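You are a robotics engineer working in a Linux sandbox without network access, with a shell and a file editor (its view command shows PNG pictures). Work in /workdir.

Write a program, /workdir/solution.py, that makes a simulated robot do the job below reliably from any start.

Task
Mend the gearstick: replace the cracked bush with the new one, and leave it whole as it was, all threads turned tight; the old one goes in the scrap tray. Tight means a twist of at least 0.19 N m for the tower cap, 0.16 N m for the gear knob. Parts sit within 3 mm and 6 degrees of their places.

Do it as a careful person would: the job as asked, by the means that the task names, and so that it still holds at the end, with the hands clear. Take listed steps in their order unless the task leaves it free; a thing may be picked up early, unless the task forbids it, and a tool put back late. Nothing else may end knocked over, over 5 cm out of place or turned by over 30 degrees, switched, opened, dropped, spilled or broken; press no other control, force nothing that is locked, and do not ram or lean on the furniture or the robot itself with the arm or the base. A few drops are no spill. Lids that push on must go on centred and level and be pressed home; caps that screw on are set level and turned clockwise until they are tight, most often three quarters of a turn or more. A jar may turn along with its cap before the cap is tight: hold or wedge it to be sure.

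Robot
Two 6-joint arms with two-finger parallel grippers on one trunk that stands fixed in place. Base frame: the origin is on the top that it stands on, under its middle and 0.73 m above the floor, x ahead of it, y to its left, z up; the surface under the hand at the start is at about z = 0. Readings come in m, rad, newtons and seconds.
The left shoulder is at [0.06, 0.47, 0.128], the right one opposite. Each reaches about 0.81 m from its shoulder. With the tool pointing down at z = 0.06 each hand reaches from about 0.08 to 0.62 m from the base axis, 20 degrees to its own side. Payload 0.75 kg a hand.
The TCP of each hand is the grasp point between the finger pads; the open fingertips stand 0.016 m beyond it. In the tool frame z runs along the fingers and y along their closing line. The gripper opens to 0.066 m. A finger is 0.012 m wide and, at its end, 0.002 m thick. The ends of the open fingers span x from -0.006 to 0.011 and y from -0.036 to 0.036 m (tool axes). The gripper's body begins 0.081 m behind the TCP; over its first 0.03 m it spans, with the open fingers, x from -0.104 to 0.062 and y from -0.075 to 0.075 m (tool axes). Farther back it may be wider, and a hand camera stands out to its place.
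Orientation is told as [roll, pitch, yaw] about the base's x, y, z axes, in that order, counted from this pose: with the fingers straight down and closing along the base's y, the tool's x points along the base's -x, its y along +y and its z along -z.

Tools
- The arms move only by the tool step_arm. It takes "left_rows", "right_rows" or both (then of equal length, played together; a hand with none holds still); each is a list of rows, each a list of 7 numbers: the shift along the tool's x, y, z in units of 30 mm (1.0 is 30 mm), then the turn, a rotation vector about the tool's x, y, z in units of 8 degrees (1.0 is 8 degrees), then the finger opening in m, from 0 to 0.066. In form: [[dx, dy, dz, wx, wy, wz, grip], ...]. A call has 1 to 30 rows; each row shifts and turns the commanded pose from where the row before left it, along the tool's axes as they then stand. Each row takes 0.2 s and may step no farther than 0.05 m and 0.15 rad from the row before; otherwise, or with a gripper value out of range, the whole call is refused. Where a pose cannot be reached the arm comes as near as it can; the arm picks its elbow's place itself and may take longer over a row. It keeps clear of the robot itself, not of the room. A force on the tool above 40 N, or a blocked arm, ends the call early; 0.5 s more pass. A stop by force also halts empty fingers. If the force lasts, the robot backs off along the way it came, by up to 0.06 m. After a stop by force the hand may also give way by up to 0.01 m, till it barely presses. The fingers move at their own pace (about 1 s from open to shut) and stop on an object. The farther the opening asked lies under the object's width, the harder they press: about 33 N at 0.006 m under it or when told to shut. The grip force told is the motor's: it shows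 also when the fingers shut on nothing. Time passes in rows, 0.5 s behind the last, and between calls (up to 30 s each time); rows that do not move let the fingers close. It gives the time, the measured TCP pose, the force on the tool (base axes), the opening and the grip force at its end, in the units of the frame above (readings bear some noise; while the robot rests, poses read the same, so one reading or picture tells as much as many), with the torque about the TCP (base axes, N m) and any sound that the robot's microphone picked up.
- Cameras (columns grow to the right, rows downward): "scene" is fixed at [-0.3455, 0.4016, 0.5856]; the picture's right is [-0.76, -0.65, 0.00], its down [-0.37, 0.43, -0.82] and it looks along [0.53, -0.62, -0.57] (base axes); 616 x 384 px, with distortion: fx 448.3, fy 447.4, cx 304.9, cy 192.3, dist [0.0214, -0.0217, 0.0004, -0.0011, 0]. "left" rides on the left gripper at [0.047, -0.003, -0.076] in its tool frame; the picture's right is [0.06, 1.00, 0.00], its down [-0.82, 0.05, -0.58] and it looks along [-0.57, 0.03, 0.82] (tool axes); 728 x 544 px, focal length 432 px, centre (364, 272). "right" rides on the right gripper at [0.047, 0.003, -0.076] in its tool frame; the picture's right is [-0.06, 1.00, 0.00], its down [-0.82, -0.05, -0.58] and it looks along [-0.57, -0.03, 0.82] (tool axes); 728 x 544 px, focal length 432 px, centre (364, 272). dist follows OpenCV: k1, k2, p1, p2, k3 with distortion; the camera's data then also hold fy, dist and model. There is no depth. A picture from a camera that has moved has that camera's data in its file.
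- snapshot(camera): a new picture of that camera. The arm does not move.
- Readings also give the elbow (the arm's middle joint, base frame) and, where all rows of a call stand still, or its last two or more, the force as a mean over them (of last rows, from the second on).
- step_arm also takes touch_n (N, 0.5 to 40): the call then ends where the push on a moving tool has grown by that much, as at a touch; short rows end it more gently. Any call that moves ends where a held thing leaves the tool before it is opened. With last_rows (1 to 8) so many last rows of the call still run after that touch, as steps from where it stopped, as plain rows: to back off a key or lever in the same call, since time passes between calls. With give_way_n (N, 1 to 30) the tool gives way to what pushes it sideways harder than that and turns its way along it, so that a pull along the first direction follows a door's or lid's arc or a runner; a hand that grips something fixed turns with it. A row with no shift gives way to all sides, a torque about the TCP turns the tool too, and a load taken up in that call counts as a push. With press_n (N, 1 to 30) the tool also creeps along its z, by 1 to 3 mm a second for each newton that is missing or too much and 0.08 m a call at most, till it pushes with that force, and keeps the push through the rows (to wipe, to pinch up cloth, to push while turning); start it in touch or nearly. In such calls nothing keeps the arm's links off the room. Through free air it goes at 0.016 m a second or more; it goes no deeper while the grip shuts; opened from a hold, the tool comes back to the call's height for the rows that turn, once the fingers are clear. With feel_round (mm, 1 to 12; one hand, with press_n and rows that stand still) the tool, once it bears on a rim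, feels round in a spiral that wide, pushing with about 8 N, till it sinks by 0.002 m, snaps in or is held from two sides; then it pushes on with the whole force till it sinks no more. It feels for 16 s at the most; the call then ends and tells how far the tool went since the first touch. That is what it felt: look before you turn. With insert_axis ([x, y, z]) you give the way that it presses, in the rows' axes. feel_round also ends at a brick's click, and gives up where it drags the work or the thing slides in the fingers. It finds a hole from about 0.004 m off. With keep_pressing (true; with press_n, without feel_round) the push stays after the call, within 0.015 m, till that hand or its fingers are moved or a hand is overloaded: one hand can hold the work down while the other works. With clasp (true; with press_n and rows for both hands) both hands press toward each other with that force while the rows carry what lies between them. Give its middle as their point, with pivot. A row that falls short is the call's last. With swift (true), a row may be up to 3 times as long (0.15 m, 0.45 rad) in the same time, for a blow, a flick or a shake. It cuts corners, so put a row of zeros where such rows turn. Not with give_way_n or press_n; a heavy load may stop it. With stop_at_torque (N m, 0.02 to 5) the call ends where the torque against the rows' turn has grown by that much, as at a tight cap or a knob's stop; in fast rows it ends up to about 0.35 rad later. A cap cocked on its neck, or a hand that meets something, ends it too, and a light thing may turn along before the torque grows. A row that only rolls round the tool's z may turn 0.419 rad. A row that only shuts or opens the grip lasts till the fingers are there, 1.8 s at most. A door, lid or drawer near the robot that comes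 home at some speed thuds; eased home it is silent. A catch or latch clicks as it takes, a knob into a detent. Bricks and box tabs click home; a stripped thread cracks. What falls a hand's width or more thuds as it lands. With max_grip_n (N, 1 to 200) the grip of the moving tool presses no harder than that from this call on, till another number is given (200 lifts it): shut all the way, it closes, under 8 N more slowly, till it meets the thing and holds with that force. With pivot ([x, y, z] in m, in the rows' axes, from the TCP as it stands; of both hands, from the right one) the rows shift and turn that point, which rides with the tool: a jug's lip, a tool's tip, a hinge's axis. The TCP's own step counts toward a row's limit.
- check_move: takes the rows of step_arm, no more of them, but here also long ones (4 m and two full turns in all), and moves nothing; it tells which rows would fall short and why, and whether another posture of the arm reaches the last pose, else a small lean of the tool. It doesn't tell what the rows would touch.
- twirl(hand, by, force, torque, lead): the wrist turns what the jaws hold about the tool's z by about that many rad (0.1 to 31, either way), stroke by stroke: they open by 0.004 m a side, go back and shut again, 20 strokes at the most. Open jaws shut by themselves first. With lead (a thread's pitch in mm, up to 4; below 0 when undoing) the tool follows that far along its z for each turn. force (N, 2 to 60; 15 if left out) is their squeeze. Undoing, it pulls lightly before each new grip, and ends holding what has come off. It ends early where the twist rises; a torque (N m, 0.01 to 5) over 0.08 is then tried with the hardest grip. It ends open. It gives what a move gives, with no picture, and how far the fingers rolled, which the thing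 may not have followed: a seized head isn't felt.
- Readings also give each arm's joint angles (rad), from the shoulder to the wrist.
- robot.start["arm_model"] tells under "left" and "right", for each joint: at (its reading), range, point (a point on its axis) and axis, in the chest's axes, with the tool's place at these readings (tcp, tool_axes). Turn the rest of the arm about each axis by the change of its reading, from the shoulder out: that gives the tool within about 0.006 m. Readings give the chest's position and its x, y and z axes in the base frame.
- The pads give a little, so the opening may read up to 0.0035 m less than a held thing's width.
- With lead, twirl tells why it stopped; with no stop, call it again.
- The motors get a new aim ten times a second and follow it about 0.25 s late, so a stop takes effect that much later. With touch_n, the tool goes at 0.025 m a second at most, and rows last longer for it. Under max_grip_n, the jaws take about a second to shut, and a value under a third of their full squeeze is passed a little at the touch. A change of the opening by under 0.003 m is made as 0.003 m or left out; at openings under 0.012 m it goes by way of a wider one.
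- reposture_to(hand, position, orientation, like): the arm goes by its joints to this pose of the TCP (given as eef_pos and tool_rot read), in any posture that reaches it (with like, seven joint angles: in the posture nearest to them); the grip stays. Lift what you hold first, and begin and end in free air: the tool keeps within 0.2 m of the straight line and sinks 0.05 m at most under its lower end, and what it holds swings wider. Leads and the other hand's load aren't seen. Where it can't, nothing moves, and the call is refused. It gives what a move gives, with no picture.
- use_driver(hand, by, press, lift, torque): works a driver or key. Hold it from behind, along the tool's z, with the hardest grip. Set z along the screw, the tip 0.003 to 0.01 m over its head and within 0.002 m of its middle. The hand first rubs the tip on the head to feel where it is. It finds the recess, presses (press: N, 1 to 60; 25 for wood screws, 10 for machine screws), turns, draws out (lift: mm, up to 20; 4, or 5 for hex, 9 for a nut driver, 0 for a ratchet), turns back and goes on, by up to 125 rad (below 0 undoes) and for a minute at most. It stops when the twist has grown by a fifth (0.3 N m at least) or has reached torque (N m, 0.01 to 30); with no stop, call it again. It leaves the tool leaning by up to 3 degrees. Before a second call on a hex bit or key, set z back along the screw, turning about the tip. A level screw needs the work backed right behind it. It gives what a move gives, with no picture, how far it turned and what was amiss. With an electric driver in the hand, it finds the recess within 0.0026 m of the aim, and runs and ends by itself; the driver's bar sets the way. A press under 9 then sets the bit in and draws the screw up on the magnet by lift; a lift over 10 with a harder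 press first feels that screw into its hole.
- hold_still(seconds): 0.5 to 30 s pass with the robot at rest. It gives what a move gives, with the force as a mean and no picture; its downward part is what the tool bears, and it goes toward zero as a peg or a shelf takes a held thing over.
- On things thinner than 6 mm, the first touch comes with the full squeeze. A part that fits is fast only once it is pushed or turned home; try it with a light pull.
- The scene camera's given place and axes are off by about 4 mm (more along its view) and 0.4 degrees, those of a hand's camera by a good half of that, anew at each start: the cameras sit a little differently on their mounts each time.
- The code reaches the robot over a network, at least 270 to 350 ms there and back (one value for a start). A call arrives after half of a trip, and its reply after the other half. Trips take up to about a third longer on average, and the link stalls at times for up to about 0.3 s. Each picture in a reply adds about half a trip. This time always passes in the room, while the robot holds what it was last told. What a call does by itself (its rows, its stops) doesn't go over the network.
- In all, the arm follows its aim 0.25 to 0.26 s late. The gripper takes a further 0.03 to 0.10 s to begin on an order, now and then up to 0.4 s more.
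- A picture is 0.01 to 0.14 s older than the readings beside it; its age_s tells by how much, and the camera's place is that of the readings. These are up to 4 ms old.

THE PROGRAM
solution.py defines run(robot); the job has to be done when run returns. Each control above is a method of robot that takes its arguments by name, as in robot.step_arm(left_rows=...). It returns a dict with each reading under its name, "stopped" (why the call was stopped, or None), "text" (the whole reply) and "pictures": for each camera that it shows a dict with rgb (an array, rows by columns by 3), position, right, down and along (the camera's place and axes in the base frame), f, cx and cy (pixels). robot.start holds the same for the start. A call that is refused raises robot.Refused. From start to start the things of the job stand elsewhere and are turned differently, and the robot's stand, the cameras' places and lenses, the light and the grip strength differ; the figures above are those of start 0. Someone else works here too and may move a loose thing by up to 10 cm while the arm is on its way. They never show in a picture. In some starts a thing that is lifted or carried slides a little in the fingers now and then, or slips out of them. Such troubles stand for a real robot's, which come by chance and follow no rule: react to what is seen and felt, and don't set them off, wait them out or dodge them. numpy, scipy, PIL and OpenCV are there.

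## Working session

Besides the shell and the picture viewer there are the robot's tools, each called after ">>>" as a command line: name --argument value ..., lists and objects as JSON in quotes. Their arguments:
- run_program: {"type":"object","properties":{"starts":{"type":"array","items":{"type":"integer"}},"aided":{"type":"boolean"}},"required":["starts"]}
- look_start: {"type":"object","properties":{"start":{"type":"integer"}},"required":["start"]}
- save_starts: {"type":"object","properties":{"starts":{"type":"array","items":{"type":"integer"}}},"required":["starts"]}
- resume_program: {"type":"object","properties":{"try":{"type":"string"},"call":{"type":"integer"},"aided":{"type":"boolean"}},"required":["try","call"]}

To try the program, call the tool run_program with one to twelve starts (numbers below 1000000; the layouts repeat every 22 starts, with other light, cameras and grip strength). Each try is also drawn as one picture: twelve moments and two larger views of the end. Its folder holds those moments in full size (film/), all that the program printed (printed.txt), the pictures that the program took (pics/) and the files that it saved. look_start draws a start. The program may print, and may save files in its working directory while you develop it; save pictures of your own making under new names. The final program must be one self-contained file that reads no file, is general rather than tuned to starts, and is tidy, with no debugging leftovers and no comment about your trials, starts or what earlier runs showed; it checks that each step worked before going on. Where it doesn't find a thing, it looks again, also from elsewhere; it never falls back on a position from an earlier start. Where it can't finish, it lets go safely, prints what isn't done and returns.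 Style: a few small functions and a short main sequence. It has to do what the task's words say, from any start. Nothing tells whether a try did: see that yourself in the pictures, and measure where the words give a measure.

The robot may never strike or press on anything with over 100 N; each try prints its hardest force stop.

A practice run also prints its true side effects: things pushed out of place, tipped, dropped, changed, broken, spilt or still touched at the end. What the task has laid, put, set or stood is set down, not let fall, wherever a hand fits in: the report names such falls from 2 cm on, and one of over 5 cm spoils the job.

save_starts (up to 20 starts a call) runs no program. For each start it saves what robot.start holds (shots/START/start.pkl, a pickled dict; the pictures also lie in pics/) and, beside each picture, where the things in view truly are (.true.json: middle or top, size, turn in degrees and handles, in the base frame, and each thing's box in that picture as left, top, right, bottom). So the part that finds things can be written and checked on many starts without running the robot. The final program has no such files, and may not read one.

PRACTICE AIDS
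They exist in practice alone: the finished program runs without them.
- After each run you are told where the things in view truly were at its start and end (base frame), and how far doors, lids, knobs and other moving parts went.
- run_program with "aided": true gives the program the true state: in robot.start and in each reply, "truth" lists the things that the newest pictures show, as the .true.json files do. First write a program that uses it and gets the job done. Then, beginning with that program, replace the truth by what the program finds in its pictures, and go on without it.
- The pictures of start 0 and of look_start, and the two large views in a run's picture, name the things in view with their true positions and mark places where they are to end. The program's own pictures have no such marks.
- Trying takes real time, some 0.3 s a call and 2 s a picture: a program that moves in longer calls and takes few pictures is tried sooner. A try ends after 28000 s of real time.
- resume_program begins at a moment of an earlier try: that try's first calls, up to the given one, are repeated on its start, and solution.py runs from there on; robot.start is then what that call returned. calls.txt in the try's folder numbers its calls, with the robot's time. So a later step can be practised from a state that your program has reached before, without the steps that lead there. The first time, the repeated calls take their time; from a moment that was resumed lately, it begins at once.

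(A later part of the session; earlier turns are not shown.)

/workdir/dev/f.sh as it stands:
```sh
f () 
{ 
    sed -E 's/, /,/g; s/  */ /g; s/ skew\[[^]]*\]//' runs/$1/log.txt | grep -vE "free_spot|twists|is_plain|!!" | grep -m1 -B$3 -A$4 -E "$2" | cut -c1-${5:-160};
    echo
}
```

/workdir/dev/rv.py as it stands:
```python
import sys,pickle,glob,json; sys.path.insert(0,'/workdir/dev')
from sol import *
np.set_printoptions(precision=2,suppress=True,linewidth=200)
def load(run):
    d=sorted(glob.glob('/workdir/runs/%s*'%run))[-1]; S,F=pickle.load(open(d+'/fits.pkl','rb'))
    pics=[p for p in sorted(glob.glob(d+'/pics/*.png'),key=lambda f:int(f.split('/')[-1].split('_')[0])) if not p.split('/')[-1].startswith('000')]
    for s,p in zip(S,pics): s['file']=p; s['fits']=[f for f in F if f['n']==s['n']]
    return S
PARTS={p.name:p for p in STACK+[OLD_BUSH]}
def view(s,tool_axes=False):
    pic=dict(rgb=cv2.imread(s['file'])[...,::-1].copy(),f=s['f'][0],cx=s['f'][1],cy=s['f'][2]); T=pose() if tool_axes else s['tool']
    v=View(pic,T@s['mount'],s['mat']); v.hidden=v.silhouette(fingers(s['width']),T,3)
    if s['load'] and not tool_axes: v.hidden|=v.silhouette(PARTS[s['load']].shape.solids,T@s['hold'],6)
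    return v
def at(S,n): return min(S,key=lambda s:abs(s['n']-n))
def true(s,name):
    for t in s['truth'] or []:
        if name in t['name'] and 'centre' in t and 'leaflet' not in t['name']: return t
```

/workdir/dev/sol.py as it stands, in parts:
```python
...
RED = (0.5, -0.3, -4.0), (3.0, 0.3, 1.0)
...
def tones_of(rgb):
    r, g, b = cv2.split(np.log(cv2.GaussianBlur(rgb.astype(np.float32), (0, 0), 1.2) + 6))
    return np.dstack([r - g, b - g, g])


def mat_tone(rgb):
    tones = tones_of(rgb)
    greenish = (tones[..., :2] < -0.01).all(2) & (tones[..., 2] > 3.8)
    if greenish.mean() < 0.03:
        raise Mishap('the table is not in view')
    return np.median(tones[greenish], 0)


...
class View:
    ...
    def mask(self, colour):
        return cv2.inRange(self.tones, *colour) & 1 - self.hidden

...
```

>>> run_program --starts '[233,330,331,332,333,334,335,336,337,338,339,340]'

```text
start 233: the program ran to its end; ended at 1406 s after 1001 calls; force stops 0; side effects: none; picture: runs/053_start233/film.png
truly, at the start (base frame, m): gearstick middle [0.13, -0.015, 0.031], turned -90.0 degrees; gear lever rod middle [0.13, -0.015, 0.093], turned -90.0 degrees; new bush middle [0.086, 0.247, 0.019], turned 1.0 degrees; lever gaiter middle [0.13, -0.015, 0.113], turned -90.0 degrees; tower cap middle [0.13, -0.015, 0.077], turned -90.0 degrees; gear knob middle [0.13, -0.015, 0.169], turned -90.0 degrees; scrap tray top [0.167, -0.27, 0.004], turned 121.0 degrees; red plug middle [0.459, 0.47, 0.007], turned 90.0 degrees; green plug middle [0.459, 0.49, 0.007], turned 90.0 degrees; red plug middle [0.459, 0.43, 0.007], turned 90.0 degrees; green plug middle [0.459, 0.53, 0.007], turned 90.0 degrees; white plug middle [0.459,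 0.55, 0.007], turned 90.0 degrees; red test lead middle [0.303, 0.45, 0.003]; green test lead middle [0.303, 0.51, 0.003]; white plug middle [0.459, 0.59, 0.007], turned 90.0 degrees; white test lead middle [0.303, 0.57, 0.003]
truly, at the end (base frame, m): gearstick middle [0.131, -0.008, 0.031], turned -89.0 degrees; gear lever rod middle [0.131, -0.008, 0.093], turned -91.0 degrees; lever gaiter middle [0.13, -0.008, 0.113], turned -108.0 degrees; tower cap middle [0.131, -0.008, 0.077], turned 7.0 degrees; gear knob middle [0.131, -0.008, 0.169], turned 27.0 degrees; cracked bush middle [0.163, -0.246, 0.014], turned -110.0 degrees; scrap tray top [0.167, -0.27, 0.004], turned 121.0 degrees; scrap tray middle [0.167, -0.27, 0.018], turned -59.0 degrees; red test lead middle [0.303, 0.45, 0.003]; yellow test lead middle [0.303, -0.48, 0.003]; green test lead middle [0.303, 0.51, 0.003]; red plug middle [0.459, 0.43, 0.007], turned 90.0 degrees; yellow plug middle [0.459, -0.46, 0.007], turned 90.0 degrees; red plug middle [0.459, 0.47, 0.007], turned 90.0 degrees; blue test lead middle [0.303, -0.54, 0.003]; green plug middle [0.459, 0.49, 0.007], turned 90.0 degrees
Trouble (take off the gaiter): stopped in row 2 (left hand): the held thing left the tool; the commanded pose is now the measured one
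The gearstick is mended.

start 330: the program ran to its end; ended at 1385 s after 958 calls; force stops 0; side effects: none; picture: runs/053_start330/film.png
truly, at the start (base frame, m): gearstick middle [0.18, -0.015, 0.031], turned -90.0 degrees; gear lever rod middle [0.18, -0.015, 0.093], turned -90.0 degrees; new bush middle [0.116, 0.21, 0.019], turned -60.0 degrees; lever gaiter middle [0.18, -0.015, 0.113], turned -90.0 degrees; tower cap middle [0.18, -0.015, 0.077], turned -90.0 degrees; gear knob middle [0.18, -0.015, 0.169], turned -90.0 degrees; scrap tray top [0.156, -0.307, 0.004], turned 64.0 degrees; yellow test lead middle [0.353, -0.48, 0.003]; blue test lead middle [0.353, -0.54, 0.003]; yellow plug middle [0.509, -0.46, 0.007], turned 90.0 degrees; yellow plug middle [0.509, -0.5, 0.007], turned 90.0 degrees; blue plug middle [0.509, -0.52, 0.007], turned 90.0 degrees; blue plug middle [0.509, -0.56, 0.007], turned 90.0 degrees; gearstick leaflet middle [0.549, -0.11, 0.133], turned -78.0 degrees; scrap tray middle [0.156, -0.307, 0.018], turned -116.0 degrees; spare parts board middle [0.176, 0.254, 0.005], turned -69.0 degrees
truly, at the end (base frame, m): gearstick middle [0.18, -0.015, 0.031], turned -90.0 degrees; gear lever rod middle [0.18, -0.015, 0.093], turned -91.0 degrees; lever gaiter middle [0.18, -0.015, 0.113], turned -87.0 degrees; tower cap middle [0.18, -0.015, 0.077], turned 137.0 degrees; gear knob middle [0.18, -0.015, 0.169], turned 26.0 degrees; cracked bush middle [0.164, -0.296, 0.014], turned -106.0 degrees; scrap tray top [0.156, -0.307, 0.004], turned 64.0 degrees; spare parts board middle [0.176, 0.254, 0.005], turned -69.0 degrees; red test lead middle [0.353, 0.45, 0.003]; scrap tray middle [0.156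, -0.307, 0.018], turned -116.0 degrees; yellow test lead middle [0.353, -0.48, 0.003]; blue test lead middle [0.353, -0.54, 0.003]; yellow plug middle [0.509, -0.46, 0.007], turned 90.0 degrees; yellow plug middle [0.509, -0.5, 0.007], turned 90.0 degrees; blue plug middle [0.509, -0.52, 0.007], turned 90.0 degrees; gearstick leaflet middle [0.549, -0.11, 0.133], turned -78.0 degrees
The gearstick is mended.

start 331: the program ran to its end; ended at 1275 s after 912 calls; force stops 0; side effects: none; picture: runs/053_start331/film.png
truly, at the start (base frame, m): gearstick middle [0.18, 0.035, 0.031], turned -90.0 degrees; gear lever rod middle [0.18, 0.035, 0.093], turned -90.0 degrees; new bush middle [0.17, 0.272, 0.019], turned 97.0 degrees; lever gaiter middle [0.18, 0.035, 0.113], turned -90.0 degrees; tower cap middle [0.18, 0.035, 0.077], turned -90.0 degrees; gear knob middle [0.18, 0.035, 0.169], turned -90.0 degrees; gearstick leaflet middle [0.519, 0.127, 0.133], turned -75.0 degrees; scrap tray middle [0.192, -0.195, 0.018], turned -61.0 degrees; spare parts board middle [0.138, 0.259, 0.005], turned -69.0 degrees; yellow test lead middle [0.353, -0.43, 0.003]; yellow plug middle [0.509, -0.41, 0.007], turned 90.0 degrees; blue test lead middle [0.353, -0.49, 0.003]; yellow plug middle [0.509, -0.45, 0.007], turned 90.0 degrees; blue plug middle [0.509, -0.47, 0.007], turned 90.0 degrees; red plug middle [0.509, 0.48, 0.007], turned 90.0 degrees
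truly, at the end (base frame, m): gearstick middle [0.179, 0.039, 0.031], turned -90.0 degrees; gear lever rod middle [0.179, 0.039, 0.093], turned -92.0 degrees; lever gaiter middle [0.179, 0.039, 0.113], turned -94.0 degrees; tower cap middle [0.179, 0.039, 0.077], turned 128.0 degrees; gear knob middle [0.179, 0.039, 0.169], turned 28.0 degrees; cracked bush middle [0.181, -0.184, 0.014], turned -90.0 degrees; scrap tray top [0.192, -0.195, 0.004], turned 119.0 degrees; yellow test lead middle [0.353, -0.43, 0.003]; spare parts board middle [0.138, 0.259, 0.005], turned -69.0 degrees; scrap tray middle [0.192, -0.195, 0.018], turned -61.0 degrees; blue test lead middle [0.353, -0.49, 0.003]; yellow plug middle [0.509, -0.41, 0.007], turned 90.0 degrees; yellow plug middle [0.509, -0.45, 0.007], turned 90.0 degrees; gearstick leaflet middle [0.519, 0.127, 0.133], turned -75.0 degrees; blue plug middle [0.509, -0.47, 0.007], turned 90.0 degrees; blue plug middle [0.509, -0.51, 0.007], turned 90.0 degrees
The gearstick is mended.

start 332: the program ran to its end; ended at 1334 s after 927 calls; force stops 0; side effects: none; picture: runs/053_start332/film.png
truly, at the start (base frame, m): gearstick middle [0.18, -0.015, 0.031], turned -90.0 degrees; new bush middle [0.217, 0.126, 0.016], turned 93.0 degrees; lever gaiter middle [0.18, -0.015, 0.113], turned -90.0 degrees; tower cap middle [0.18, -0.015, 0.077], turned -90.0 degrees; gear knob middle [0.18, -0.015, 0.169], turned -90.0 degrees; scrap tray top [0.106, -0.28, 0.004], turned 99.0 degrees; yellow test lead middle [0.353, -0.48, 0.003]; blue test lead middle [0.353, -0.54, 0.003]; yellow plug middle [0.509, -0.46, 0.007], turned 90.0 degrees; yellow plug middle [0.509, -0.5, 0.007], turned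 90.0 degrees; blue plug middle [0.509, -0.52, 0.007], turned 90.0 degrees; gearstick leaflet middle [0.529, -0.07, 0.133], turned -73.0 degrees; blue plug middle [0.509, -0.56, 0.007], turned 90.0 degrees; spare parts board middle [0.129, 0.208, 0.005], turned -68.0 degrees; scrap tray middle [0.106, -0.28, 0.018], turned -81.0 degrees
truly, at the end (base frame, m): gearstick middle [0.18, -0.01, 0.031], turned -89.0 degrees; gear lever rod middle [0.18, -0.01, 0.093], turned -91.0 degrees; lever gaiter middle [0.18, -0.01, 0.113], turned -86.0 degrees; tower cap middle [0.18, -0.01, 0.077], turned 138.0 degrees; gear knob middle [0.18, -0.01, 0.169], turned 28.0 degrees; cracked bush middle [0.115, -0.244, 0.014], turned -91.0 degrees; scrap tray top [0.106, -0.28, 0.004], turned 99.0 degrees; red test lead middle [0.353, 0.45, 0.003]; yellow test lead middle [0.353, -0.48, 0.003]; scrap tray middle [0.106, -0.28, 0.018], turned -81.0 degrees; green test lead middle [0.353, 0.51, 0.003]; spare parts board middle [0.129, 0.208, 0.005], turned -68.0 degrees; blue test lead middle [0.353, -0.54, 0.003]; red plug middle [0.509, 0.43, 0.007], turned 90.0 degrees; white test lead middle [0.353, 0.57, 0.003]; red plug middle [0.509, 0.47, 0.007], turned 90.0 degrees
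The gearstick is mended.

start 333: the program ran to its end; ended at 1535 s after 1075 calls; force stops 0; side effects: none; picture: runs/053_start333/film.png
truly, at the start (base frame, m): gearstick middle [0.13, 0.035, 0.031], turned -90.0 degrees; gear lever rod middle [0.13, 0.035, 0.093], turned -90.0 degrees; new bush middle [0.018, 0.206, 0.019], turned -70.0 degrees; lever gaiter middle [0.13, 0.035, 0.113], turned -90.0 degrees; tower cap middle [0.13, 0.035, 0.077], turned -90.0 degrees; gear knob middle [0.13, 0.035, 0.169], turned -90.0 degrees; scrap tray top [0.028, -0.192, 0.004], turned 77.0 degrees; gearstick leaflet middle [0.485, 0.107, 0.133], turned -74.0 degrees; yellow test lead middle [0.303, -0.43, 0.003]; spare parts board middle [0.114, 0.256, 0.005], turned -89.0 degrees; scrap tray middle [0.028, -0.192, 0.018], turned -103.0 degrees; yellow plug middle [0.459, -0.41, 0.007], turned 90.0 degrees; yellow plug middle [0.459, -0.45, 0.007], turned 90.0 degrees; blue test lead middle [0.303, -0.49, 0.003]; blue plug middle [0.459, -0.47, 0.007], turned 90.0 degrees; blue plug middle [0.459, -0.51, 0.007], turned 90.0 degrees
truly, at the end (base frame, m): gearstick middle [0.132, 0.046, 0.031], turned -88.0 degrees; gear lever rod middle [0.132, 0.046, 0.093], turned -90.0 degrees; lever gaiter middle [0.132, 0.047, 0.113], turned -86.0 degrees; tower cap middle [0.132, 0.046, 0.077], turned 32.0 degrees; gear knob middle [0.132, 0.046, 0.169], turned -172.0 degrees; cracked bush middle [0.035, -0.165, 0.014], turned -77.0 degrees; scrap tray top [0.028, -0.192, 0.004], turned 77.0 degrees; yellow test lead middle [0.303, -0.43, 0.003]; blue test lead middle [0.303, -0.49, 0.003]; yellow plug middle [0.459, -0.41, 0.007], turned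 90.0 degrees; spare parts board middle [0.114, 0.256, 0.005], turned -89.0 degrees; yellow plug middle [0.459, -0.45, 0.007], turned 90.0 degrees; blue plug middle [0.459, -0.47, 0.007], turned 90.0 degrees; gearstick leaflet middle [0.485, 0.107, 0.133], turned -74.0 degrees; blue plug middle [0.459, -0.51, 0.007], turned 90.0 degrees; scrap tray middle [0.028, -0.192, 0.018], turned -103.0 degrees
Trouble (put on the new bush): the new bush is not on its seat
The gearstick is mended.

start 334: the program ran to its end; ended at 1439 s after 993 calls; force stops 0; side effects: none; picture: runs/053_start334/film.png
truly, at the start (base frame, m): gearstick middle [0.18, 0.035, 0.031], turned -90.0 degrees; new bush middle [0.107, 0.165, 0.015], turned -35.0 degrees; lever gaiter middle [0.18, 0.035, 0.113], turned -90.0 degrees; tower cap middle [0.18, 0.035, 0.077], turned -90.0 degrees; gear knob middle [0.18, 0.035, 0.169], turned -90.0 degrees; scrap tray top [0.146, -0.264, 0.004], turned 95.0 degrees; scrap tray middle [0.146, -0.264, 0.018], turned -85.0 degrees; gearstick leaflet middle [0.565, -0.017, 0.133], turned -107.0 degrees; spare parts board middle [0.199, 0.273, 0.005], turned -77.0 degrees; yellow test lead middle [0.353, -0.43, 0.003]; yellow plug middle [0.509, -0.41, 0.007], turned 90.0 degrees; yellow plug middle [0.509, -0.45, 0.007], turned 90.0 degrees
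truly, at the end (base frame, m): gearstick middle [0.178, 0.038, 0.031], turned -91.0 degrees; gear lever rod middle [0.178, 0.038, 0.093], turned -93.0 degrees; lever gaiter middle [0.178, 0.038, 0.113], turned -97.0 degrees; tower cap middle [0.178, 0.038, 0.077], turned -166.0 degrees; gear knob middle [0.178, 0.038, 0.169], turned 24.0 degrees; cracked bush middle [0.155, -0.226, 0.014], turned -105.0 degrees; scrap tray top [0.146, -0.264, 0.004], turned 95.0 degrees; spare parts board middle [0.199, 0.273, 0.005], turned -77.0 degrees; yellow test lead middle [0.353, -0.43, 0.003]; scrap tray middle [0.146, -0.264, 0.018], turned -85.0 degrees; blue test lead middle [0.353, -0.49, 0.003]; red test lead middle [0.353, 0.5, 0.003]; yellow plug middle [0.509, -0.41, 0.007], turned 90.0 degrees; yellow plug middle [0.509, -0.45, 0.007], turned 90.0 degrees; green test lead middle [0.353, 0.56, 0.003]; blue plug middle [0.509, -0.47, 0.007], turned 90.0 degrees
Trouble (scrap the cracked bush): the scrap tray is not to be seen
The gearstick is mended.

start 335: the program ran to its end; ended at 1385 s after 982 calls; force stops 0; side effects: none; picture: runs/053_start335/film.png
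truly, at the start (base frame, m): gearstick middle [0.18, 0.035, 0.031], turned -90.0 degrees; new bush middle [0.047, 0.193, 0.01], turned -48.0 degrees; lever gaiter middle [0.18, 0.035, 0.113], turned -90.0 degrees; tower cap middle [0.18, 0.035, 0.077], turned -90.0 degrees; gear knob middle [0.18, 0.035, 0.169], turned -90.0 degrees; scrap tray top [0.14, -0.181, 0.004], turned 105.0 degrees; spare parts board middle [0.187, 0.26, 0.005], turned -116.0 degrees; gearstick leaflet middle [0.542, -0.066, 0.133], turned -88.0 degrees; scrap tray middle [0.14, -0.181, 0.018], turned -75.0 degrees; red test lead middle [0.353, 0.5, 0.003]; yellow test lead middle [0.353, -0.43, 0.003]; yellow plug middle [0.509, -0.41, 0.007], turned 90.0 degrees; green test lead middle [0.353, 0.56, 0.003]; blue test lead middle [0.353, -0.49, 0.003]; yellow plug middle [0.509, -0.45, 0.007], turned 90.0 degrees
truly, at the end (base frame, m): gearstick middle [0.178, 0.037, 0.031], turned -91.0 degrees; gear lever rod middle [0.178, 0.037, 0.093], turned -93.0 degrees; lever gaiter middle [0.178, 0.037, 0.113], turned -90.0 degrees; tower cap middle [0.178, 0.037, 0.077], turned -81.0 degrees; gear knob middle [0.178, 0.037, 0.169], turned 27.0 degrees; cracked bush middle [0.14, -0.165, 0.014], turned -93.0 degrees; scrap tray top [0.14, -0.181, 0.004], turned 105.0 degrees; yellow test lead middle [0.353, -0.43, 0.003]; spare parts board middle [0.187, 0.26, 0.005], turned -116.0 degrees; blue test lead middle [0.353, -0.49, 0.003]; red test lead middle [0.353, 0.5, 0.003]; scrap tray middle [0.14, -0.181, 0.018], turned -75.0 degrees; yellow plug middle [0.509, -0.41, 0.007], turned 90.0 degrees; green test lead middle [0.353, 0.56, 0.003]; yellow plug middle [0.509, -0.45, 0.007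], turned 90.0 degrees; blue plug middle [0.509, -0.47, 0.007], turned 90.0 degrees
Trouble (put on the tower cap): the tower cap has slid in the fingers
The gearstick is mended.

start 336: the program ran to its end; ended at 1342 s after 943 calls; force stops 0; side effects: none; picture: runs/053_start336/film.png
truly, at the start (base frame, m): gearstick middle [0.18, -0.015, 0.031], turned -90.0 degrees; gear lever rod middle [0.18, -0.015, 0.093], turned -90.0 degrees; new bush middle [0.064, 0.175, 0.016], turned -88.0 degrees; lever gaiter middle [0.18, -0.015, 0.113], turned -90.0 degrees; tower cap middle [0.18, -0.015, 0.077], turned -90.0 degrees; gear knob middle [0.18, -0.015, 0.169], turned -90.0 degrees; scrap tray top [0.199, -0.296, 0.004], turned 71.0 degrees; gearstick leaflet middle [0.527, -0.027, 0.133], turned -85.0 degrees; scrap tray middle [0.199, -0.296, 0.018], turned -109.0 degrees; spare parts board middle [0.14, 0.268, 0.005], turned -65.0 degrees; yellow test lead middle [0.353, -0.48, 0.003]; yellow plug middle [0.509, -0.46, 0.007], turned 90.0 degrees
truly, at the end (base frame, m): gearstick middle [0.18, -0.013, 0.031], turned -90.0 degrees; gear lever rod middle [0.18, -0.013, 0.093], turned -90.0 degrees; lever gaiter middle [0.18, -0.013, 0.113], turned -90.0 degrees; tower cap middle [0.18, -0.013, 0.077], turned 120.0 degrees; gear knob middle [0.18, -0.013, 0.169], turned 27.0 degrees; cracked bush middle [0.214, -0.271, 0.014], turned -121.0 degrees; scrap tray top [0.199, -0.296, 0.004], turned 71.0 degrees; scrap tray middle [0.199, -0.296, 0.018], turned -109.0 degrees; red test lead middle [0.353, 0.45, 0.003]; spare parts board middle [0.14, 0.268, 0.005], turned -65.0 degrees; yellow test lead middle [0.353,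 -0.48, 0.003]; green test lead middle [0.353, 0.51, 0.003]; blue test lead middle [0.353, -0.54, 0.003]; red plug middle [0.509, 0.43, 0.007], turned 90.0 degrees; white test lead middle [0.353, 0.57, 0.003]; yellow plug middle [0.509, -0.46, 0.007], turned 90.0 degrees
The gearstick is mended.

start 337: the program ran to its end; ended at 26 s after 22 calls; force stops 0; side effects: none; picture: runs/053_start337/film.png
truly, at the start (base frame, m): gearstick middle [0.18, -0.015, 0.031], turned -90.0 degrees; gear lever rod middle [0.18, -0.015, 0.093], turned -90.0 degrees; new bush middle [0.185, 0.155, 0.019], turned 116.0 degrees; lever gaiter middle [0.18, -0.015, 0.113], turned -90.0 degrees; tower cap middle [0.18, -0.015, 0.077], turned -90.0 degrees; gear knob middle [0.18, -0.015, 0.169], turned -90.0 degrees; scrap tray top [0.097, -0.251, 0.004], turned 107.0 degrees; gearstick leaflet middle [0.538, 0.079, 0.133], turned -104.0 degrees; scrap tray middle [0.097, -0.251, 0.018], turned -73.0 degrees; yellow test lead middle [0.353, -0.48, 0.003]; spare parts board middle [0.162, 0.219, 0.005], turned -109.0 degrees; yellow plug middle [0.509, -0.46, 0.007], turned 90.0 degrees; blue test lead middle [0.353, -0.54, 0.003]; yellow plug middle [0.509, -0.5, 0.007], turned 90.0 degrees; blue plug middle [0.509, -0.52, 0.007], turned 90.0 degrees; red test lead middle [0.353, 0.45, 0.003]
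truly, at the end (base frame, m): gearstick middle [0.18, -0.015, 0.031], turned -90.0 degrees; gear lever rod middle [0.18, -0.015, 0.093], turned -90.0 degrees; new bush middle [0.185, 0.155, 0.019], turned 116.0 degrees; lever gaiter middle [0.18, -0.015, 0.113], turned -90.0 degrees; tower cap middle [0.18, -0.015, 0.077], turned -90.0 degrees; gear knob middle [0.18, -0.015, 0.169], turned -90.0 degrees; scrap tray top [0.097, -0.251, 0.004], turned 107.0 degrees; red test lead middle [0.353, 0.45, 0.003]; yellow test lead middle [0.353, -0.48, 0.003]; spare parts board middle [0.162, 0.219, 0.005], turned -109.0 degrees; green test lead middle [0.353, 0.51, 0.003]; scrap tray middle [0.097, -0.251, 0.018], turned -73.0 degrees; blue test lead middle [0.353, -0.54, 0.003]; red plug middle [0.509, 0.43, 0.007], turned 90.0 degrees; white test lead middle [0.353, 0.57, 0.003]; yellow plug middle [0.509, -0.46, 0.007], turned 90.0 degrees
Trouble (calibrate the right hand): the table is not in view
Trouble (calibrate the right hand): the table is not in view
Trouble (calibrate the right hand): the table is not in view
Trouble (calibrate the right hand): the table is not in view
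Trouble (calibrate the right hand): the table is not in view
Trouble (calibrate the right hand): the table is not in view
Trouble (calibrate the right hand): the table is not in view
Trouble (calibrate the right hand): the table is not in view
Not done: calibrate the right hand, calibrate the left hand, take off the gear knob, take off the gaiter, take off the tower cap, take off the spring, scrap the cracked bush, put on the new bush, put on the spring, put on the tower cap, put on the gaiter, put on the gear knob

start 338: the program ran to its end; ended at 1543 s after 1086 calls; force stops 0; side effects: none; picture: runs/053_start338/film.png
truly, at the start (base frame, m): gearstick middle [0.13, -0.015, 0.031], turned -90.0 degrees; gear lever rod middle [0.13, -0.015, 0.093], turned -90.0 degrees; new bush middle [0.164, 0.094, 0.016], turned -7.0 degrees; lever gaiter middle [0.13, -0.015, 0.113], turned -90.0 degrees; tower cap middle [0.13, -0.015, 0.077], turned -90.0 degrees; gear knob middle [0.13, -0.015, 0.169], turned -90.0 degrees; scrap tray top [0.047, -0.214, 0.004], turned 95.0 degrees; gearstick leaflet middle [0.506, -0.032, 0.133], turned -93.0 degrees; yellow test lead middle [0.303, -0.48, 0.003]; yellow plug middle [0.459, -0.46, 0.007], turned 90.0 degrees; blue test lead middle [0.303, -0.54, 0.003]; yellow plug middle [0.459, -0.5, 0.007], turned 90.0 degrees; blue plug middle [0.459, -0.52, 0.007], turned 90.0 degrees; blue plug middle [0.459, -0.56, 0.007], turned 90.0 degrees; spare parts board middle [0.133, 0.223, 0.005], turned -101.0 degrees; scrap tray middle [0.047, -0.214, 0.018], turned -85.0 degrees
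truly, at the end (base frame, m): gearstick middle [0.129, -0.013, 0.031], turned -91.0 degrees; gear lever rod middle [0.129, -0.013, 0.093], turned -93.0 degrees; lever gaiter middle [0.128, -0.013, 0.113], turned -89.0 degrees; tower cap middle [0.129, -0.013, 0.077], turned 130.0 degrees; gear knob middle [0.129, -0.013, 0.169], turned 24.0 degrees; cracked bush middle [0.043, -0.185, 0.014], turned -82.0 degrees; scrap tray top [0.047, -0.214, 0.004], turned 95.0 degrees; red test lead middle [0.303, 0.45, 0.003]; yellow test lead middle [0.303, -0.48, 0.003]; green test lead middle [0.303, 0.51, 0.003]; spare parts board middle [0.133, 0.223, 0.005], turned -101.0 degrees; yellow plug middle [0.459, -0.46, 0.007], turned 90.0 degrees; blue test lead middle [0.303, -0.54, 0.003]; red plug middle [0.459, 0.47, 0.007], turned 90.0 degrees; green plug middle [0.459, 0.49, 0.007], turned 90.0 degrees; yellow plug middle [0.459, -0.5, 0.007], turned 90.0 degrees
The gearstick is mended.

start 339: the program ran to its end; ended at 1511 s after 1039 calls; force stops 0; side effects: none; picture: runs/053_start339/film.png
truly, at the start (base frame, m): gearstick middle [0.13, -0.015, 0.031], turned -90.0 degrees; gear lever rod middle [0.13, -0.015, 0.093], turned -90.0 degrees; new bush middle [0.161, 0.2, 0.019], turned 136.0 degrees; lever gaiter middle [0.13, -0.015, 0.113], turned -90.0 degrees; tower cap middle [0.13, -0.015, 0.077], turned -90.0 degrees; gear knob middle [0.13, -0.015, 0.169], turned -90.0 degrees; scrap tray top [0.147, -0.249, 0.004], turned 122.0 degrees; gearstick leaflet middle [0.48, 0.043, 0.133], turned -98.0 degrees; yellow test lead middle [0.303, -0.48, 0.003]; yellow plug middle [0.459, -0.46, 0.007], turned 90.0 degrees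; yellow plug middle [0.459, -0.5, 0.007], turned 90.0 degrees; blue test lead middle [0.303, -0.54, 0.003]; scrap tray middle [0.147, -0.249, 0.018], turned -58.0 degrees; blue plug middle [0.459, -0.52, 0.007], turned 90.0 degrees; spare parts board middle [0.105, 0.22, 0.005], turned -100.0 degrees; blue plug middle [0.459, -0.56, 0.007], turned 90.0 degrees
truly, at the end (base frame, m): gearstick middle [0.13, -0.015, 0.031], turned -90.0 degrees; gear lever rod middle [0.13, -0.015, 0.093], turned -91.0 degrees; lever gaiter middle [0.13, -0.014, 0.113], turned -87.0 degrees; tower cap middle [0.13, -0.015, 0.077], turned 133.0 degrees; gear knob middle [0.13, -0.015, 0.169], turned 27.0 degrees; cracked bush middle [0.141, -0.224, 0.014], turned -97.0 degrees; scrap tray top [0.147, -0.249, 0.004], turned 122.0 degrees; red test lead middle [0.303, 0.45, 0.003]; yellow test lead middle [0.303, -0.48, 0.003]; scrap tray middle [0.147, -0.249, 0.018], turned -58.0 degrees; green test lead middle [0.303, 0.51, 0.003]; red plug middle [0.459, 0.43, 0.007], turned 90.0 degrees; yellow plug middle [0.459, -0.46, 0.007], turned 90.0 degrees; spare parts board middle [0.105, 0.22, 0.005], turned -100.0 degrees; blue test lead middle [0.303, -0.54, 0.003]; red plug middle [0.459, 0.47, 0.007], turned 90.0 degrees
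Trouble (put on the spring): the spring is not on its seat
Trouble (put on the tower cap): the tower cap is not as it was seen
The gearstick is mended.

start 340: the program ran to its end; ended at 1317 s after 954 calls; force stops 0; side effects: none; picture: runs/053_start340/film.png
truly, at the start (base frame, m): gearstick middle [0.13, -0.015, 0.031], turned -90.0 degrees; gear lever rod middle [0.13, -0.015, 0.093], turned -90.0 degrees; new bush middle [-0.023, 0.25, 0.019], turned 139.0 degrees; lever gaiter middle [0.13, -0.015, 0.113], turned -90.0 degrees; tower cap middle [0.13, -0.015, 0.077], turned -90.0 degrees; gear knob middle [0.13, -0.015, 0.169], turned -90.0 degrees; scrap tray top [0.119, -0.275, 0.004], turned 78.0 degrees; red plug middle [0.459, 0.47, 0.007], turned 90.0 degrees; green plug middle [0.459, 0.49, 0.007], turned 90.0 degrees; red plug middle [0.459, 0.43, 0.007], turned 90.0 degrees; green plug middle [0.459, 0.53, 0.007], turned 90.0 degrees; white plug middle [0.459, 0.55, 0.007], turned 90.0 degrees; yellow test lead middle [0.303, -0.48, 0.003]; red test lead middle [0.303, 0.45, 0.003]; green test lead middle [0.303, 0.51, 0.003]; white plug middle [0.459, 0.59, 0.007], turned 90.0 degrees
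truly, at the end (base frame, m): gearstick middle [0.13, -0.01, 0.031], turned -89.0 degrees; gear lever rod middle [0.13, -0.01, 0.093], turned -91.0 degrees; lever gaiter middle [0.13, -0.01, 0.113], turned -89.0 degrees; tower cap middle [0.13, -0.01, 0.077], turned 137.0 degrees; gear knob middle [0.13, -0.01, 0.169], turned 24.0 degrees; cracked bush middle [0.121, -0.25, 0.014], turned -95.0 degrees; scrap tray top [0.119, -0.275, 0.004], turned 78.0 degrees; red test lead middle [0.303, 0.45, 0.003]; yellow test lead middle [0.303, -0.48, 0.003]; scrap tray middle [0.119, -0.275, 0.018], turned -102.0 degrees; green test lead middle [0.303, 0.51, 0.003]; red plug middle [0.459, 0.43, 0.007], turned 90.0 degrees; yellow plug middle [0.459, -0.46, 0.007], turned 90.0 degrees; blue test lead middle [0.303, -0.54, 0.003]; red plug middle [0.459, 0.47, 0.007], turned 90.0 degrees; green plug middle [0.459, 0.49, 0.007], turned 90.0 degrees
The gearstick is mended.
```

```bash
cd /workdir; ls runs/053_start337/pics | head; python3 - <<'EOF'
import cv2,glob,numpy as np
fs=sorted(glob.glob('runs/053_start337/pics/*.png'))[:4]
ims=[cv2.resize(cv2.imread(f),(485,362)) for f in fs]
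cv2.imwrite('pics/m.png',np.hstack(ims))
EOF
. dev/f.sh; grep -E "twists|start_thread|put_on gear" runs/053_start333/log.txt | tail -5 | cut -c1-260; grep -E "twists" runs/053_start332/log.txt | tail -2 | cut -c1-260; f 053_start333 "not on its seat" 22 0 190 | head -12;  f 053_start334 "MISHAP" 16 6 190
```

```text
000_left.json
000_left.png
000_right.json
000_right.png
000_scene.json
000_scene.png
007_right.json
007_right.png
009_right.json
009_right.png
 944  1370   twists 0.17 0.16 0.16 0.14 0.13 0.15 0.17 0.19 0.17 0.18 0.17 0.16 0.12 0.18 0.16 0.13 0.12 0.15 0.16 0.14 0.14 0.14 0.16 0.12 0.19 0.19 0.16 0.16 l p[125.9 47.6 184.7] w35.9 Fz-1 Mz0.16 q7 -2.82
 978  1410   twists 0.16 0.12 0.16 0.14 0.14 0.15 0.15 0.17 0.15 0.18 0.11 0.12 0.15 0.18 0.14 0.16 0.14 0.15 0.14 0.14 0.14 0.12 0.16 0.12 0.17 0.15 0.14 0.18 l p[125.1 45.2 182.6] w36.5 Fz1 Mz0.18 q7 -2.79
1013  1451   twists 0.13 0.16 0.15 0.15 0.15 0.11 0.16 0.14 0.15 0.12 0.17 0.14 0.13 0.17 0.13 0.11 0.12 0.14 0.12 0.14 0.16 0.17 0.13 0.16 0.17 0.13 0.14 0.16 l p[125.9 47.3 181.7] w35.9 Fz-0 Mz0.16 q7 -2.81
1052  1498   twists 0.13 0.17 0.13 0.14 0.15 0.14 0.12 0.11 0.14 0.19 0.16 0.17 0.20 0.16 0.14 0.13 0.14 0.18 0.17 0.14 0.10 0.19 0.14 0.14 0.13 0.12 0.14 0.15 l p[124.5 47.7 183.4] w36.4 Fz-0 Mz0.15 q7 -2.82
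1067  1519  twists 0.29 0.35 0.46 0.45 0.74 l p[127.0 46.0 180.6] w36.2 Fz-0 Mz0.74 q7 2.28
 888  1282   twists 0.13 0.13 0.15 0.11 0.13 0.12 0.12 0.14 0.12 0.13 0.11 0.12 0.12 0.10 0.16 0.11 0.14 0.14 0.16 0.12 0.12 0.13 0.14 0.11 0.09 0.12 0.14 0.12 l p[183.4 -0.3 184.7] w36.5 Fz-0 Mz0.12 q7 -2.73
 920  1319  twists 0.13 0.16 0.13 0.11 0.11 0.16 0.11 0.14 0.13 0.12 0.15 0.13 0.14 0.10 0.15 0.15 0.12 0.13 0.24 0.29 0.34 0.42 0.41 0.43 0.92 l p[185.5 -0.2 180.6] w36.1 Fz0 Mz0.92 q7 -1.39
 385 600 locate sc0.74 g[129.8 42.4] yaw-173.6 sag-6.6 
 398 618 slide True to 162 l p[129.4 45.8 159.9] w30.4 Fz4 Mz0.09 q7 -0.08 | 187.8/4 184.1/3 180.0/3 174.9/4 167.8/0 164.0/4 159.9/4
 403 624 slide True to 95 l p[130.0 45.6 95.1] w30.4 Fz3 Mz-0.11 q7 -0.09 | 145.6/4 130.4/4 115.1/4 100.0/3 95.1/3
 409 632 touch_down 8 to 65 l p[129.4 44.9 85.3] w30.2 Fz12 Mz0.07 q7 -0.10 | 92.1/4 89.8/5 87.0/4 86.8/7 86.6/9 85.3/12
 410 635 stir l p[134.4 42.6 84.8] w29.4 Fz9 Mz0.26 q7 -1.39
 411 638 stir l p[129.2 46.3 84.3] w29.3 Fz12 Mz-0.27 q7 -0.11
 412 642 stir l p[136.3 43.5 84.6] w28.3 Fz8 Mz0.19 q7 -1.39
 413 645 stir l p[129.3 47.1 84.6] w28.3 Fz12 Mz-0.22 q7 -0.11
 414 648 stir l p[139.4 45.6 85.0] w25.6 Fz8 Mz0.26 q7 -1.38
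 415 651 stir l p[129.0 50.1 84.6] w25.2 Fz14 Mz-0.18 q7 -0.11
 421 659 locate sc0.81 g[129.5 42.5] yaw-173.5 sag-6.5 
 421 659 height_on_lever new bush 4.2 sc0.72 c0.98 
 333 517 reddest [160.0 -294.0 0.0] 43 
 336 524 reddest [129.5 -270.9 0.0] 36 
 338 526 reddest [164.6 -294.3 0.0] 38 
 340 528 reddest [129.0 -256.0 0.0] 40 
 342 530 reddest [160.4 -278.2 0.0] 36 
 344 534 reddest [153.5 -295.5 0.0] 48 
 346 538 reddest [132.0 -278.9 0.0] 34 
 348 540 reddest [164.8 -302.0 0.0] 38 
 350 543 reddest [128.3 -260.7 0.0] 40 
 352 545 reddest [161.5 -285.5 0.0] 38 
 354 547 reddest [166.0 -220.0 0.0] 28 
 356 550 reddest [162.4 -225.6 0.0] 32 
 358 552 reddest [153.8 -232.2 0.0] 32 
 360 554 reddest [141.7 -234.3 0.0] 34 
 362 555 reddest [165.0 -253.0 0.0] 36 
 365 560 reddest [178.0 -2.0 0.0] 0 
 365 560 MISHAP the scrap tray is not to be seen
 365 560 let_go right
 367 563 check_hold [0.2 0.0 20.3] tilt2.9 sc0.90 c0.89 r p[338.6 -238.6 352.5] w30.0 Fz-9 Mz0.13 q7 0.48 
 370 568 set_down right
 371 568 choose wrist-7 lean3 short0
 385 589 touch_down 7 to 10 r p[104.6 -134.5 30.4] w30.0 Fz11 Mz-0.15 q7 0.12 | 60.6/3 57.8/4 54.6/4 51.7/4 48.9/3 45.9/4 42.1/3 39.1/3 36.4/2 33.5/3 30.8/4 30.4/11
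 389 596 scrap cracked bush
```

View /workdir/pics/m.png

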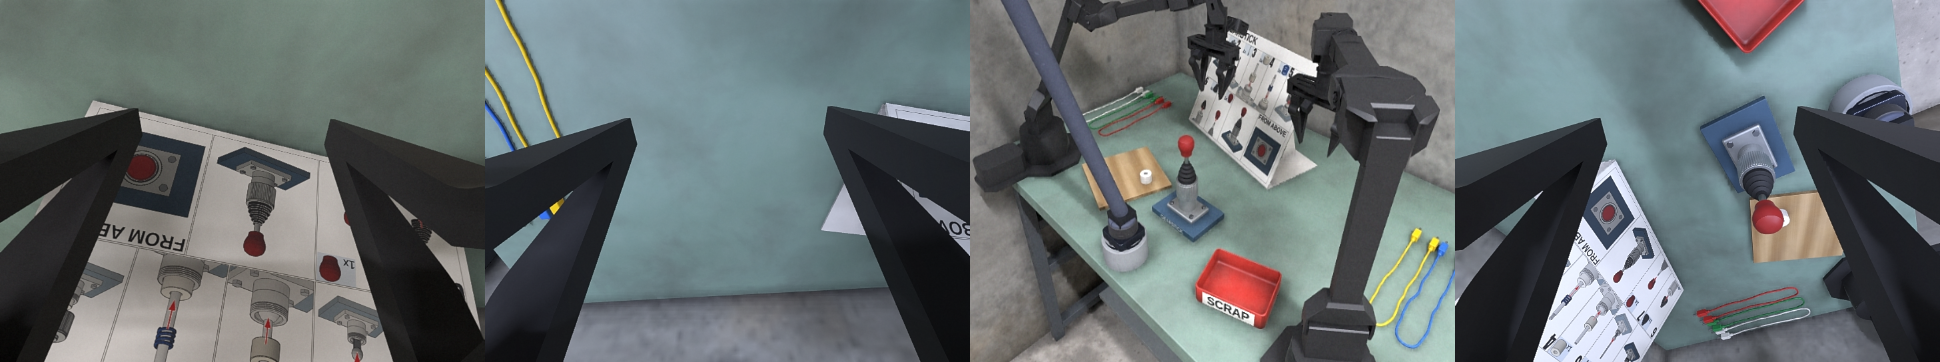

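```bash
cd /workdir/dev; cat > /tmp/t.py <<'EOF'
from rv import *
S=load('053_start334'); ims=[]
for n in (333,336,338,340):
    s=at(S,n); v=view(s); im=cv2.imread(s['file'])
    m=v.mask(RED); im2=im.copy(); im2[m>0]=(0,255,255); im2[v.hidden>0]//=3
    ims.append(np.vstack([cv2.resize(im,None,fx=.55,fy=.55),cv2.resize(im2,None,fx=.55,fy=.55)]))
cv2.imwrite('/workdir/pics/m.png',np.hstack(ims))
EOF
PYTHONPATH=.:$PYTHONPATH python3 /tmp/t.py; cd ..; . dev/f.sh;  f 053_start334 "MISHAP" 30 0 150 | head -15; f 053_start339 "not as it was seen" 9 0 220;  f 053_start339 "not on its seat" 20 0 190 | head -8
```

```text
 289 460 locate sc0.69 g[181.9 29.9] yaw0.3 sag1.2 
 289 460 height_on_lever cracked bush -1.0 sc0.70 c0.89 
 301 478 grasp r p[183.7 31.3 83.8] w30.0 Fz-1 Mz-0.07 q7 -0.01
 310 489 slide True to 220 r p[182.4 30.9 220.6] w30.0 Fz
 311 489 check_hold [0.0 0.0 20.5] tilt0.1 sc0.83 c0.90 r p[182.4 30.9 220.6] w30.0 Fz-9 Mz-0.15 q7 -0.02 
 314 495 reddest [149.7 -232.6 0.0] 32 
 316 497 reddest [142.8 -238.2 0.0] 34 
 318 498 reddest [163.2 -256.8 0.0] 36 
 320 500 reddest [128.7 -241.0 0.0] 36 
 322 503 reddest [158.2 -230.2 0.0] 37 
 324 505 reddest [143.2 -230.4 0.0] 34 
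 326 507 reddest [150.6 -241.6 0.0] 34 
 328 509 reddest [141.6 -244.2 0.0] 34 
 330 510 reddest [162.7 -262.7 0.0] 35 
 333 517 reddest [160.0 -294.0 0.0] 43 
 556 858 put_on tower cap
 557 858 locate sc0.81 g[141.6 -1.6] yaw-0.1 sag2.1 
 557 858 height_on_lever tower cap None sc0.31 
 557 858 unhook left
 558 858 locate sc0.83 g[141.7 -1.7] yaw-0.1 sag2.1 
 561 866 find_part tower cap [397.6 253.6 83.5] ax[-4.7 -84.9 -1.9] 
 561 866 pick_up tower cap left
 563 870 choose wrist3 lean0 short0
 567 877 find_part tower cap None 
 567 877 MISHAP the tower cap is not as it was seen

 428 676 grasp l p[270.9 263.4 22.6] w17.4 Fz4 Mz-0.03 q7 -0.46
 430 677 check_hold [-0.5 -0.0 9.6] tilt3.4 sc0.76 c0.80 l p[271.5 262.3 63.5] w17.4 Fz-6 Mz0.06 q7 -0.46 
 430 677 lower_onto_lever spring left
 435 686 check_hold [-0.8 0.0 10.3] tilt2.9 sc0.81 c0.82 l p[143.5 -2.6 200.7] w17.4 Fz3 Mz0.07 q7 0.04 
 436 686 locate sc0.77 g[141.9 -1.8] yaw-0.2 sag0.7 
 444 698 slide True to 159 l p[141.4 -2.2 159.6] w17.4 Fz2 Mz-0.02 q7 0.05 | 183.4/3 178.2/4 174.5/4 171.6/2 167.6/3 159.6/2
 448 703 slide True to 108 l p[143.0 -1.5 107.5] w17.4 Fz3 Mz-0.11 q7 0.05 | 143.2/1 132.1/3 117.3/3 107.5/3
 455 712 touch_down 6 to 78 l p[141.9 -2.0 91.3] w17.4 Fz10 Mz-0.06 q7 0.05 | 104.7/3 101.3/3 98.2/4 92.2/4 91.6/7 91.6/6 91.3/10
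```

View /workdir/pics/m.png

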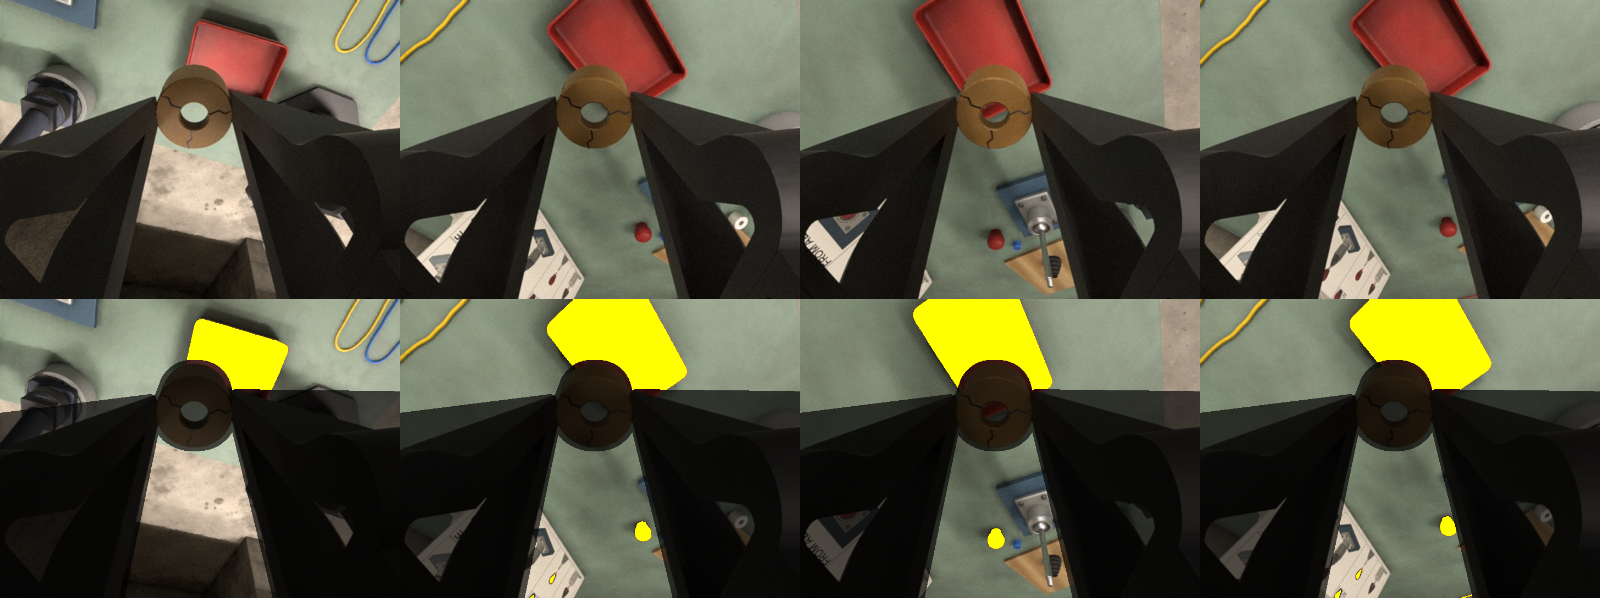

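```bash
cd /workdir; for p in spring "new bush" "tower cap" gaiter "gear knob"; do echo "$p:"; grep -h "height_on_lever $p [-0-9]" runs/05[123]*/log.txt | sed -E "s/.*$p ([-0-9.]*) .*/\1/" | sort -n | tr '\n' ' '; echo; done; grep -h "reddest" runs/053*/log.txt | sed -E 's/.*\] ([0-9]*) .*/\1/' | tr '\n' ' '
cd dev; cat > /tmp/t.py <<'EOF'
from rv import *
import os
def new(rgb):
    tones = tones_of(rgb).reshape(-1, 3)
    tones = tones[tones[:, 2] > 3.8]
    greenest = np.median(tones[np.argsort(tones[:, :2].sum(1))[:len(tones) // 4]], 0)
    return np.median(tones[(abs(tones - greenest)[:, :2] < 0.08).all(1)], 0)
D=[];N=[]
for d in sorted(glob.glob('/workdir/runs/05[123]*')+glob.glob('/workdir/runs/04[34]*')):
    for side in ('left','right'):
        fs=sorted([f for f in glob.glob(d+'/pics/*_%s.png'%side) if not os.path.basename(f).startswith('000')],key=lambda f:int(os.path.basename(f).split('_')[0]))
        if not fs: continue
        rgb=cv2.imread(fs[0])[...,::-1].copy(); n=new(rgb); N.append(n)
        try: o=mat_tone(rgb); D.append(n-o)
        except Mishap: print(d,side,n); continue
        if abs(n-o)[:2].max()>0.015: print(d,side,o,n)
np.set_printoptions(precision=3)
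print(np.percentile(D,[0,10,50,90,100],axis=0)); print(np.percentile(N,[0,2,10,50,90,98,100],axis=0))
EOF
PYTHONPATH=.:$PYTHONPATH python3 /tmp/t.py
```

```text
spring:
-3.4 -3.3 -2.9 -2.7 -2.5 -2.4 -2.3 -2.2 -2.2 -2.2 -2.1 -2.0 -2.0 -1.9 -1.7 -1.6 -1.5 -1.5 -1.1 -1.0 -1.0 -0.9 -0.9 -0.8 -0.8 -0.8 -0.7 -0.7 -0.7 -0.7 -0.6 -0.6 -0.4 -0.4 -0.4 -0.4 -0.3 -0.3 -0.3 -0.3 -0.2 -0.2 -0.2 -0.2 -0.1 -0.1 -0.1 0.0 0.1 0.1 0.1 0.1 0.1 0.1 0.2 0.2 0.2 0.2 0.3 0.3 0.3 0.3 0.5 0.6 0.9 1.0 1.9 2.0 2.7 3.5 
new bush:
-2.7 -2.0 -2.0 -1.9 -1.8 -1.8 -1.8 -1.8 -1.7 -1.7 -1.7 -1.6 -1.6 -1.6 -1.5 -1.5 -1.5 -1.5 -1.5 -1.4 -1.4 -1.3 -1.3 -1.2 -1.2 -1.2 -1.2 -1.2 -1.1 -1.1 -0.9 -0.7 -0.3 4.2 4.8 
tower cap:
0.0 0.1 0.1 0.1 0.1 0.2 0.2 0.2 0.2 0.2 0.2 0.3 0.3 0.3 0.3 0.3 0.3 0.3 0.3 0.3 0.3 0.3 0.3 0.3 0.3 0.3 0.3 0.3 0.3 0.3 0.3 0.3 0.3 0.3 0.3 0.3 0.3 0.3 0.4 0.4 0.4 0.4 0.4 0.4 0.4 0.4 0.4 0.4 0.4 0.4 0.4 0.4 0.4 0.4 0.4 0.4 0.4 0.4 0.4 0.5 0.5 0.5 0.5 0.5 0.6 0.6 5.8 
gaiter:
-0.5 -0.3 -0.3 -0.3 -0.3 -0.3 -0.2 -0.2 -0.1 -0.1 -0.1 -0.1 -0.1 -0.1 -0.0 -0.0 -0.0 -0.0 -0.0 -0.0 0.0 0.0 0.0 0.1 0.1 0.1 0.1 0.1 0.1 0.1 0.2 0.2 0.2 0.2 0.2 0.2 0.2 0.3 0.3 0.3 0.3 0.3 0.3 0.3 0.3 0.4 0.4 0.4 0.4 0.4 0.4 0.4 0.4 0.4 0.5 0.5 0.5 0.5 0.5 0.5 0.5 0.6 0.6 0.6 0.6 0.7 0.8 5.1 5.3 
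gear knob:
-0.4 -0.3 -0.3 -0.2 0.0 0.1 0.1 0.1 0.1 0.2 0.3 0.3 0.3 0.3 0.4 0.4 0.4 0.4 0.4 0.4 0.4 0.4 0.4 0.4 0.4 0.4 0.4 0.4 0.4 0.4 0.4 0.4 0.4 0.4 0.4 0.4 0.4 0.5 0.5 0.5 0.5 0.5 0.5 0.5 0.5 0.5 0.5 0.5 0.5 0.5 0.5 0.6 0.6 0.6 0.6 0.6 0.6 0.6 0.6 0.7 0.7 0.7 0.7 0.7 0.7 0.7 0.9 
41 43 39 18 30 37 34 34 34 34 22 32 34 34 35 55 55 53 43 21 30 34 36 35 42 44 40 36 37 32 34 36 36 37 34 34 34 35 43 36 38 40 36 48 34 38 40 38 28 32 32 34 36 0 34 38 35 56 55 51 38 30 38 39 38 44 44 44 41 43 43 26 34 39 40 /workdir/runs/053_start337 right [-0.18  0.04  5.01]
[[-0.013 -0.013 -0.024]
 [-0.005 -0.003  0.   ]
 [-0.001 -0.     0.006]
 [ 0.     0.     0.023]
 [ 0.01   0.012  0.082]]
[[-0.19  -0.196  4.605]
 [-0.166 -0.183  4.69 ]
 [-0.155 -0.165  4.81 ]
 [-0.115 -0.114  4.96 ]
 [-0.075 -0.073  5.098]
 [-0.054 -0.048  5.194]
 [-0.043  0.04   5.257]]
```

```bash
cd /workdir; . dev/f.sh; f 053_start339 "not as it was seen" 0 12 200; dev/V 053_start339 561 567 576 -s 0.7
```

```text
 567 877 MISHAP the tower cap is not as it was seen
 567 877 put_on tower cap
 571 884 locate sc0.82 c0.92 g[141.3 -1.6] yaw-0.2 sag2.0 
 571 884 height_on_lever tower cap None sc0.38 
 571 884 unhook left
 572 884 locate sc0.82 g[141.3 -1.4] yaw-0.2 sag2.2 
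 575 890 find_part tower cap [263.2 189.9 28.7] ax[-1.8 0.6 88.1] 
 575 890 pick_up tower cap left
 577 893 choose wrist-6 lean0 short0
 580 898 find_part tower cap [263.5 188.6 26.1] ax[-1.9 0.7 87.9] 
 581 898 choose wrist-6 lean0 short0
 583 902 find_part tower cap [263.4 188.8 26.1] ax[-2.0 0.8 87.8] 
 587 912 grasp l p[263.1 190.9 34.9] w51.7 Fz1 Mz-0.03 q7 -0.04
```

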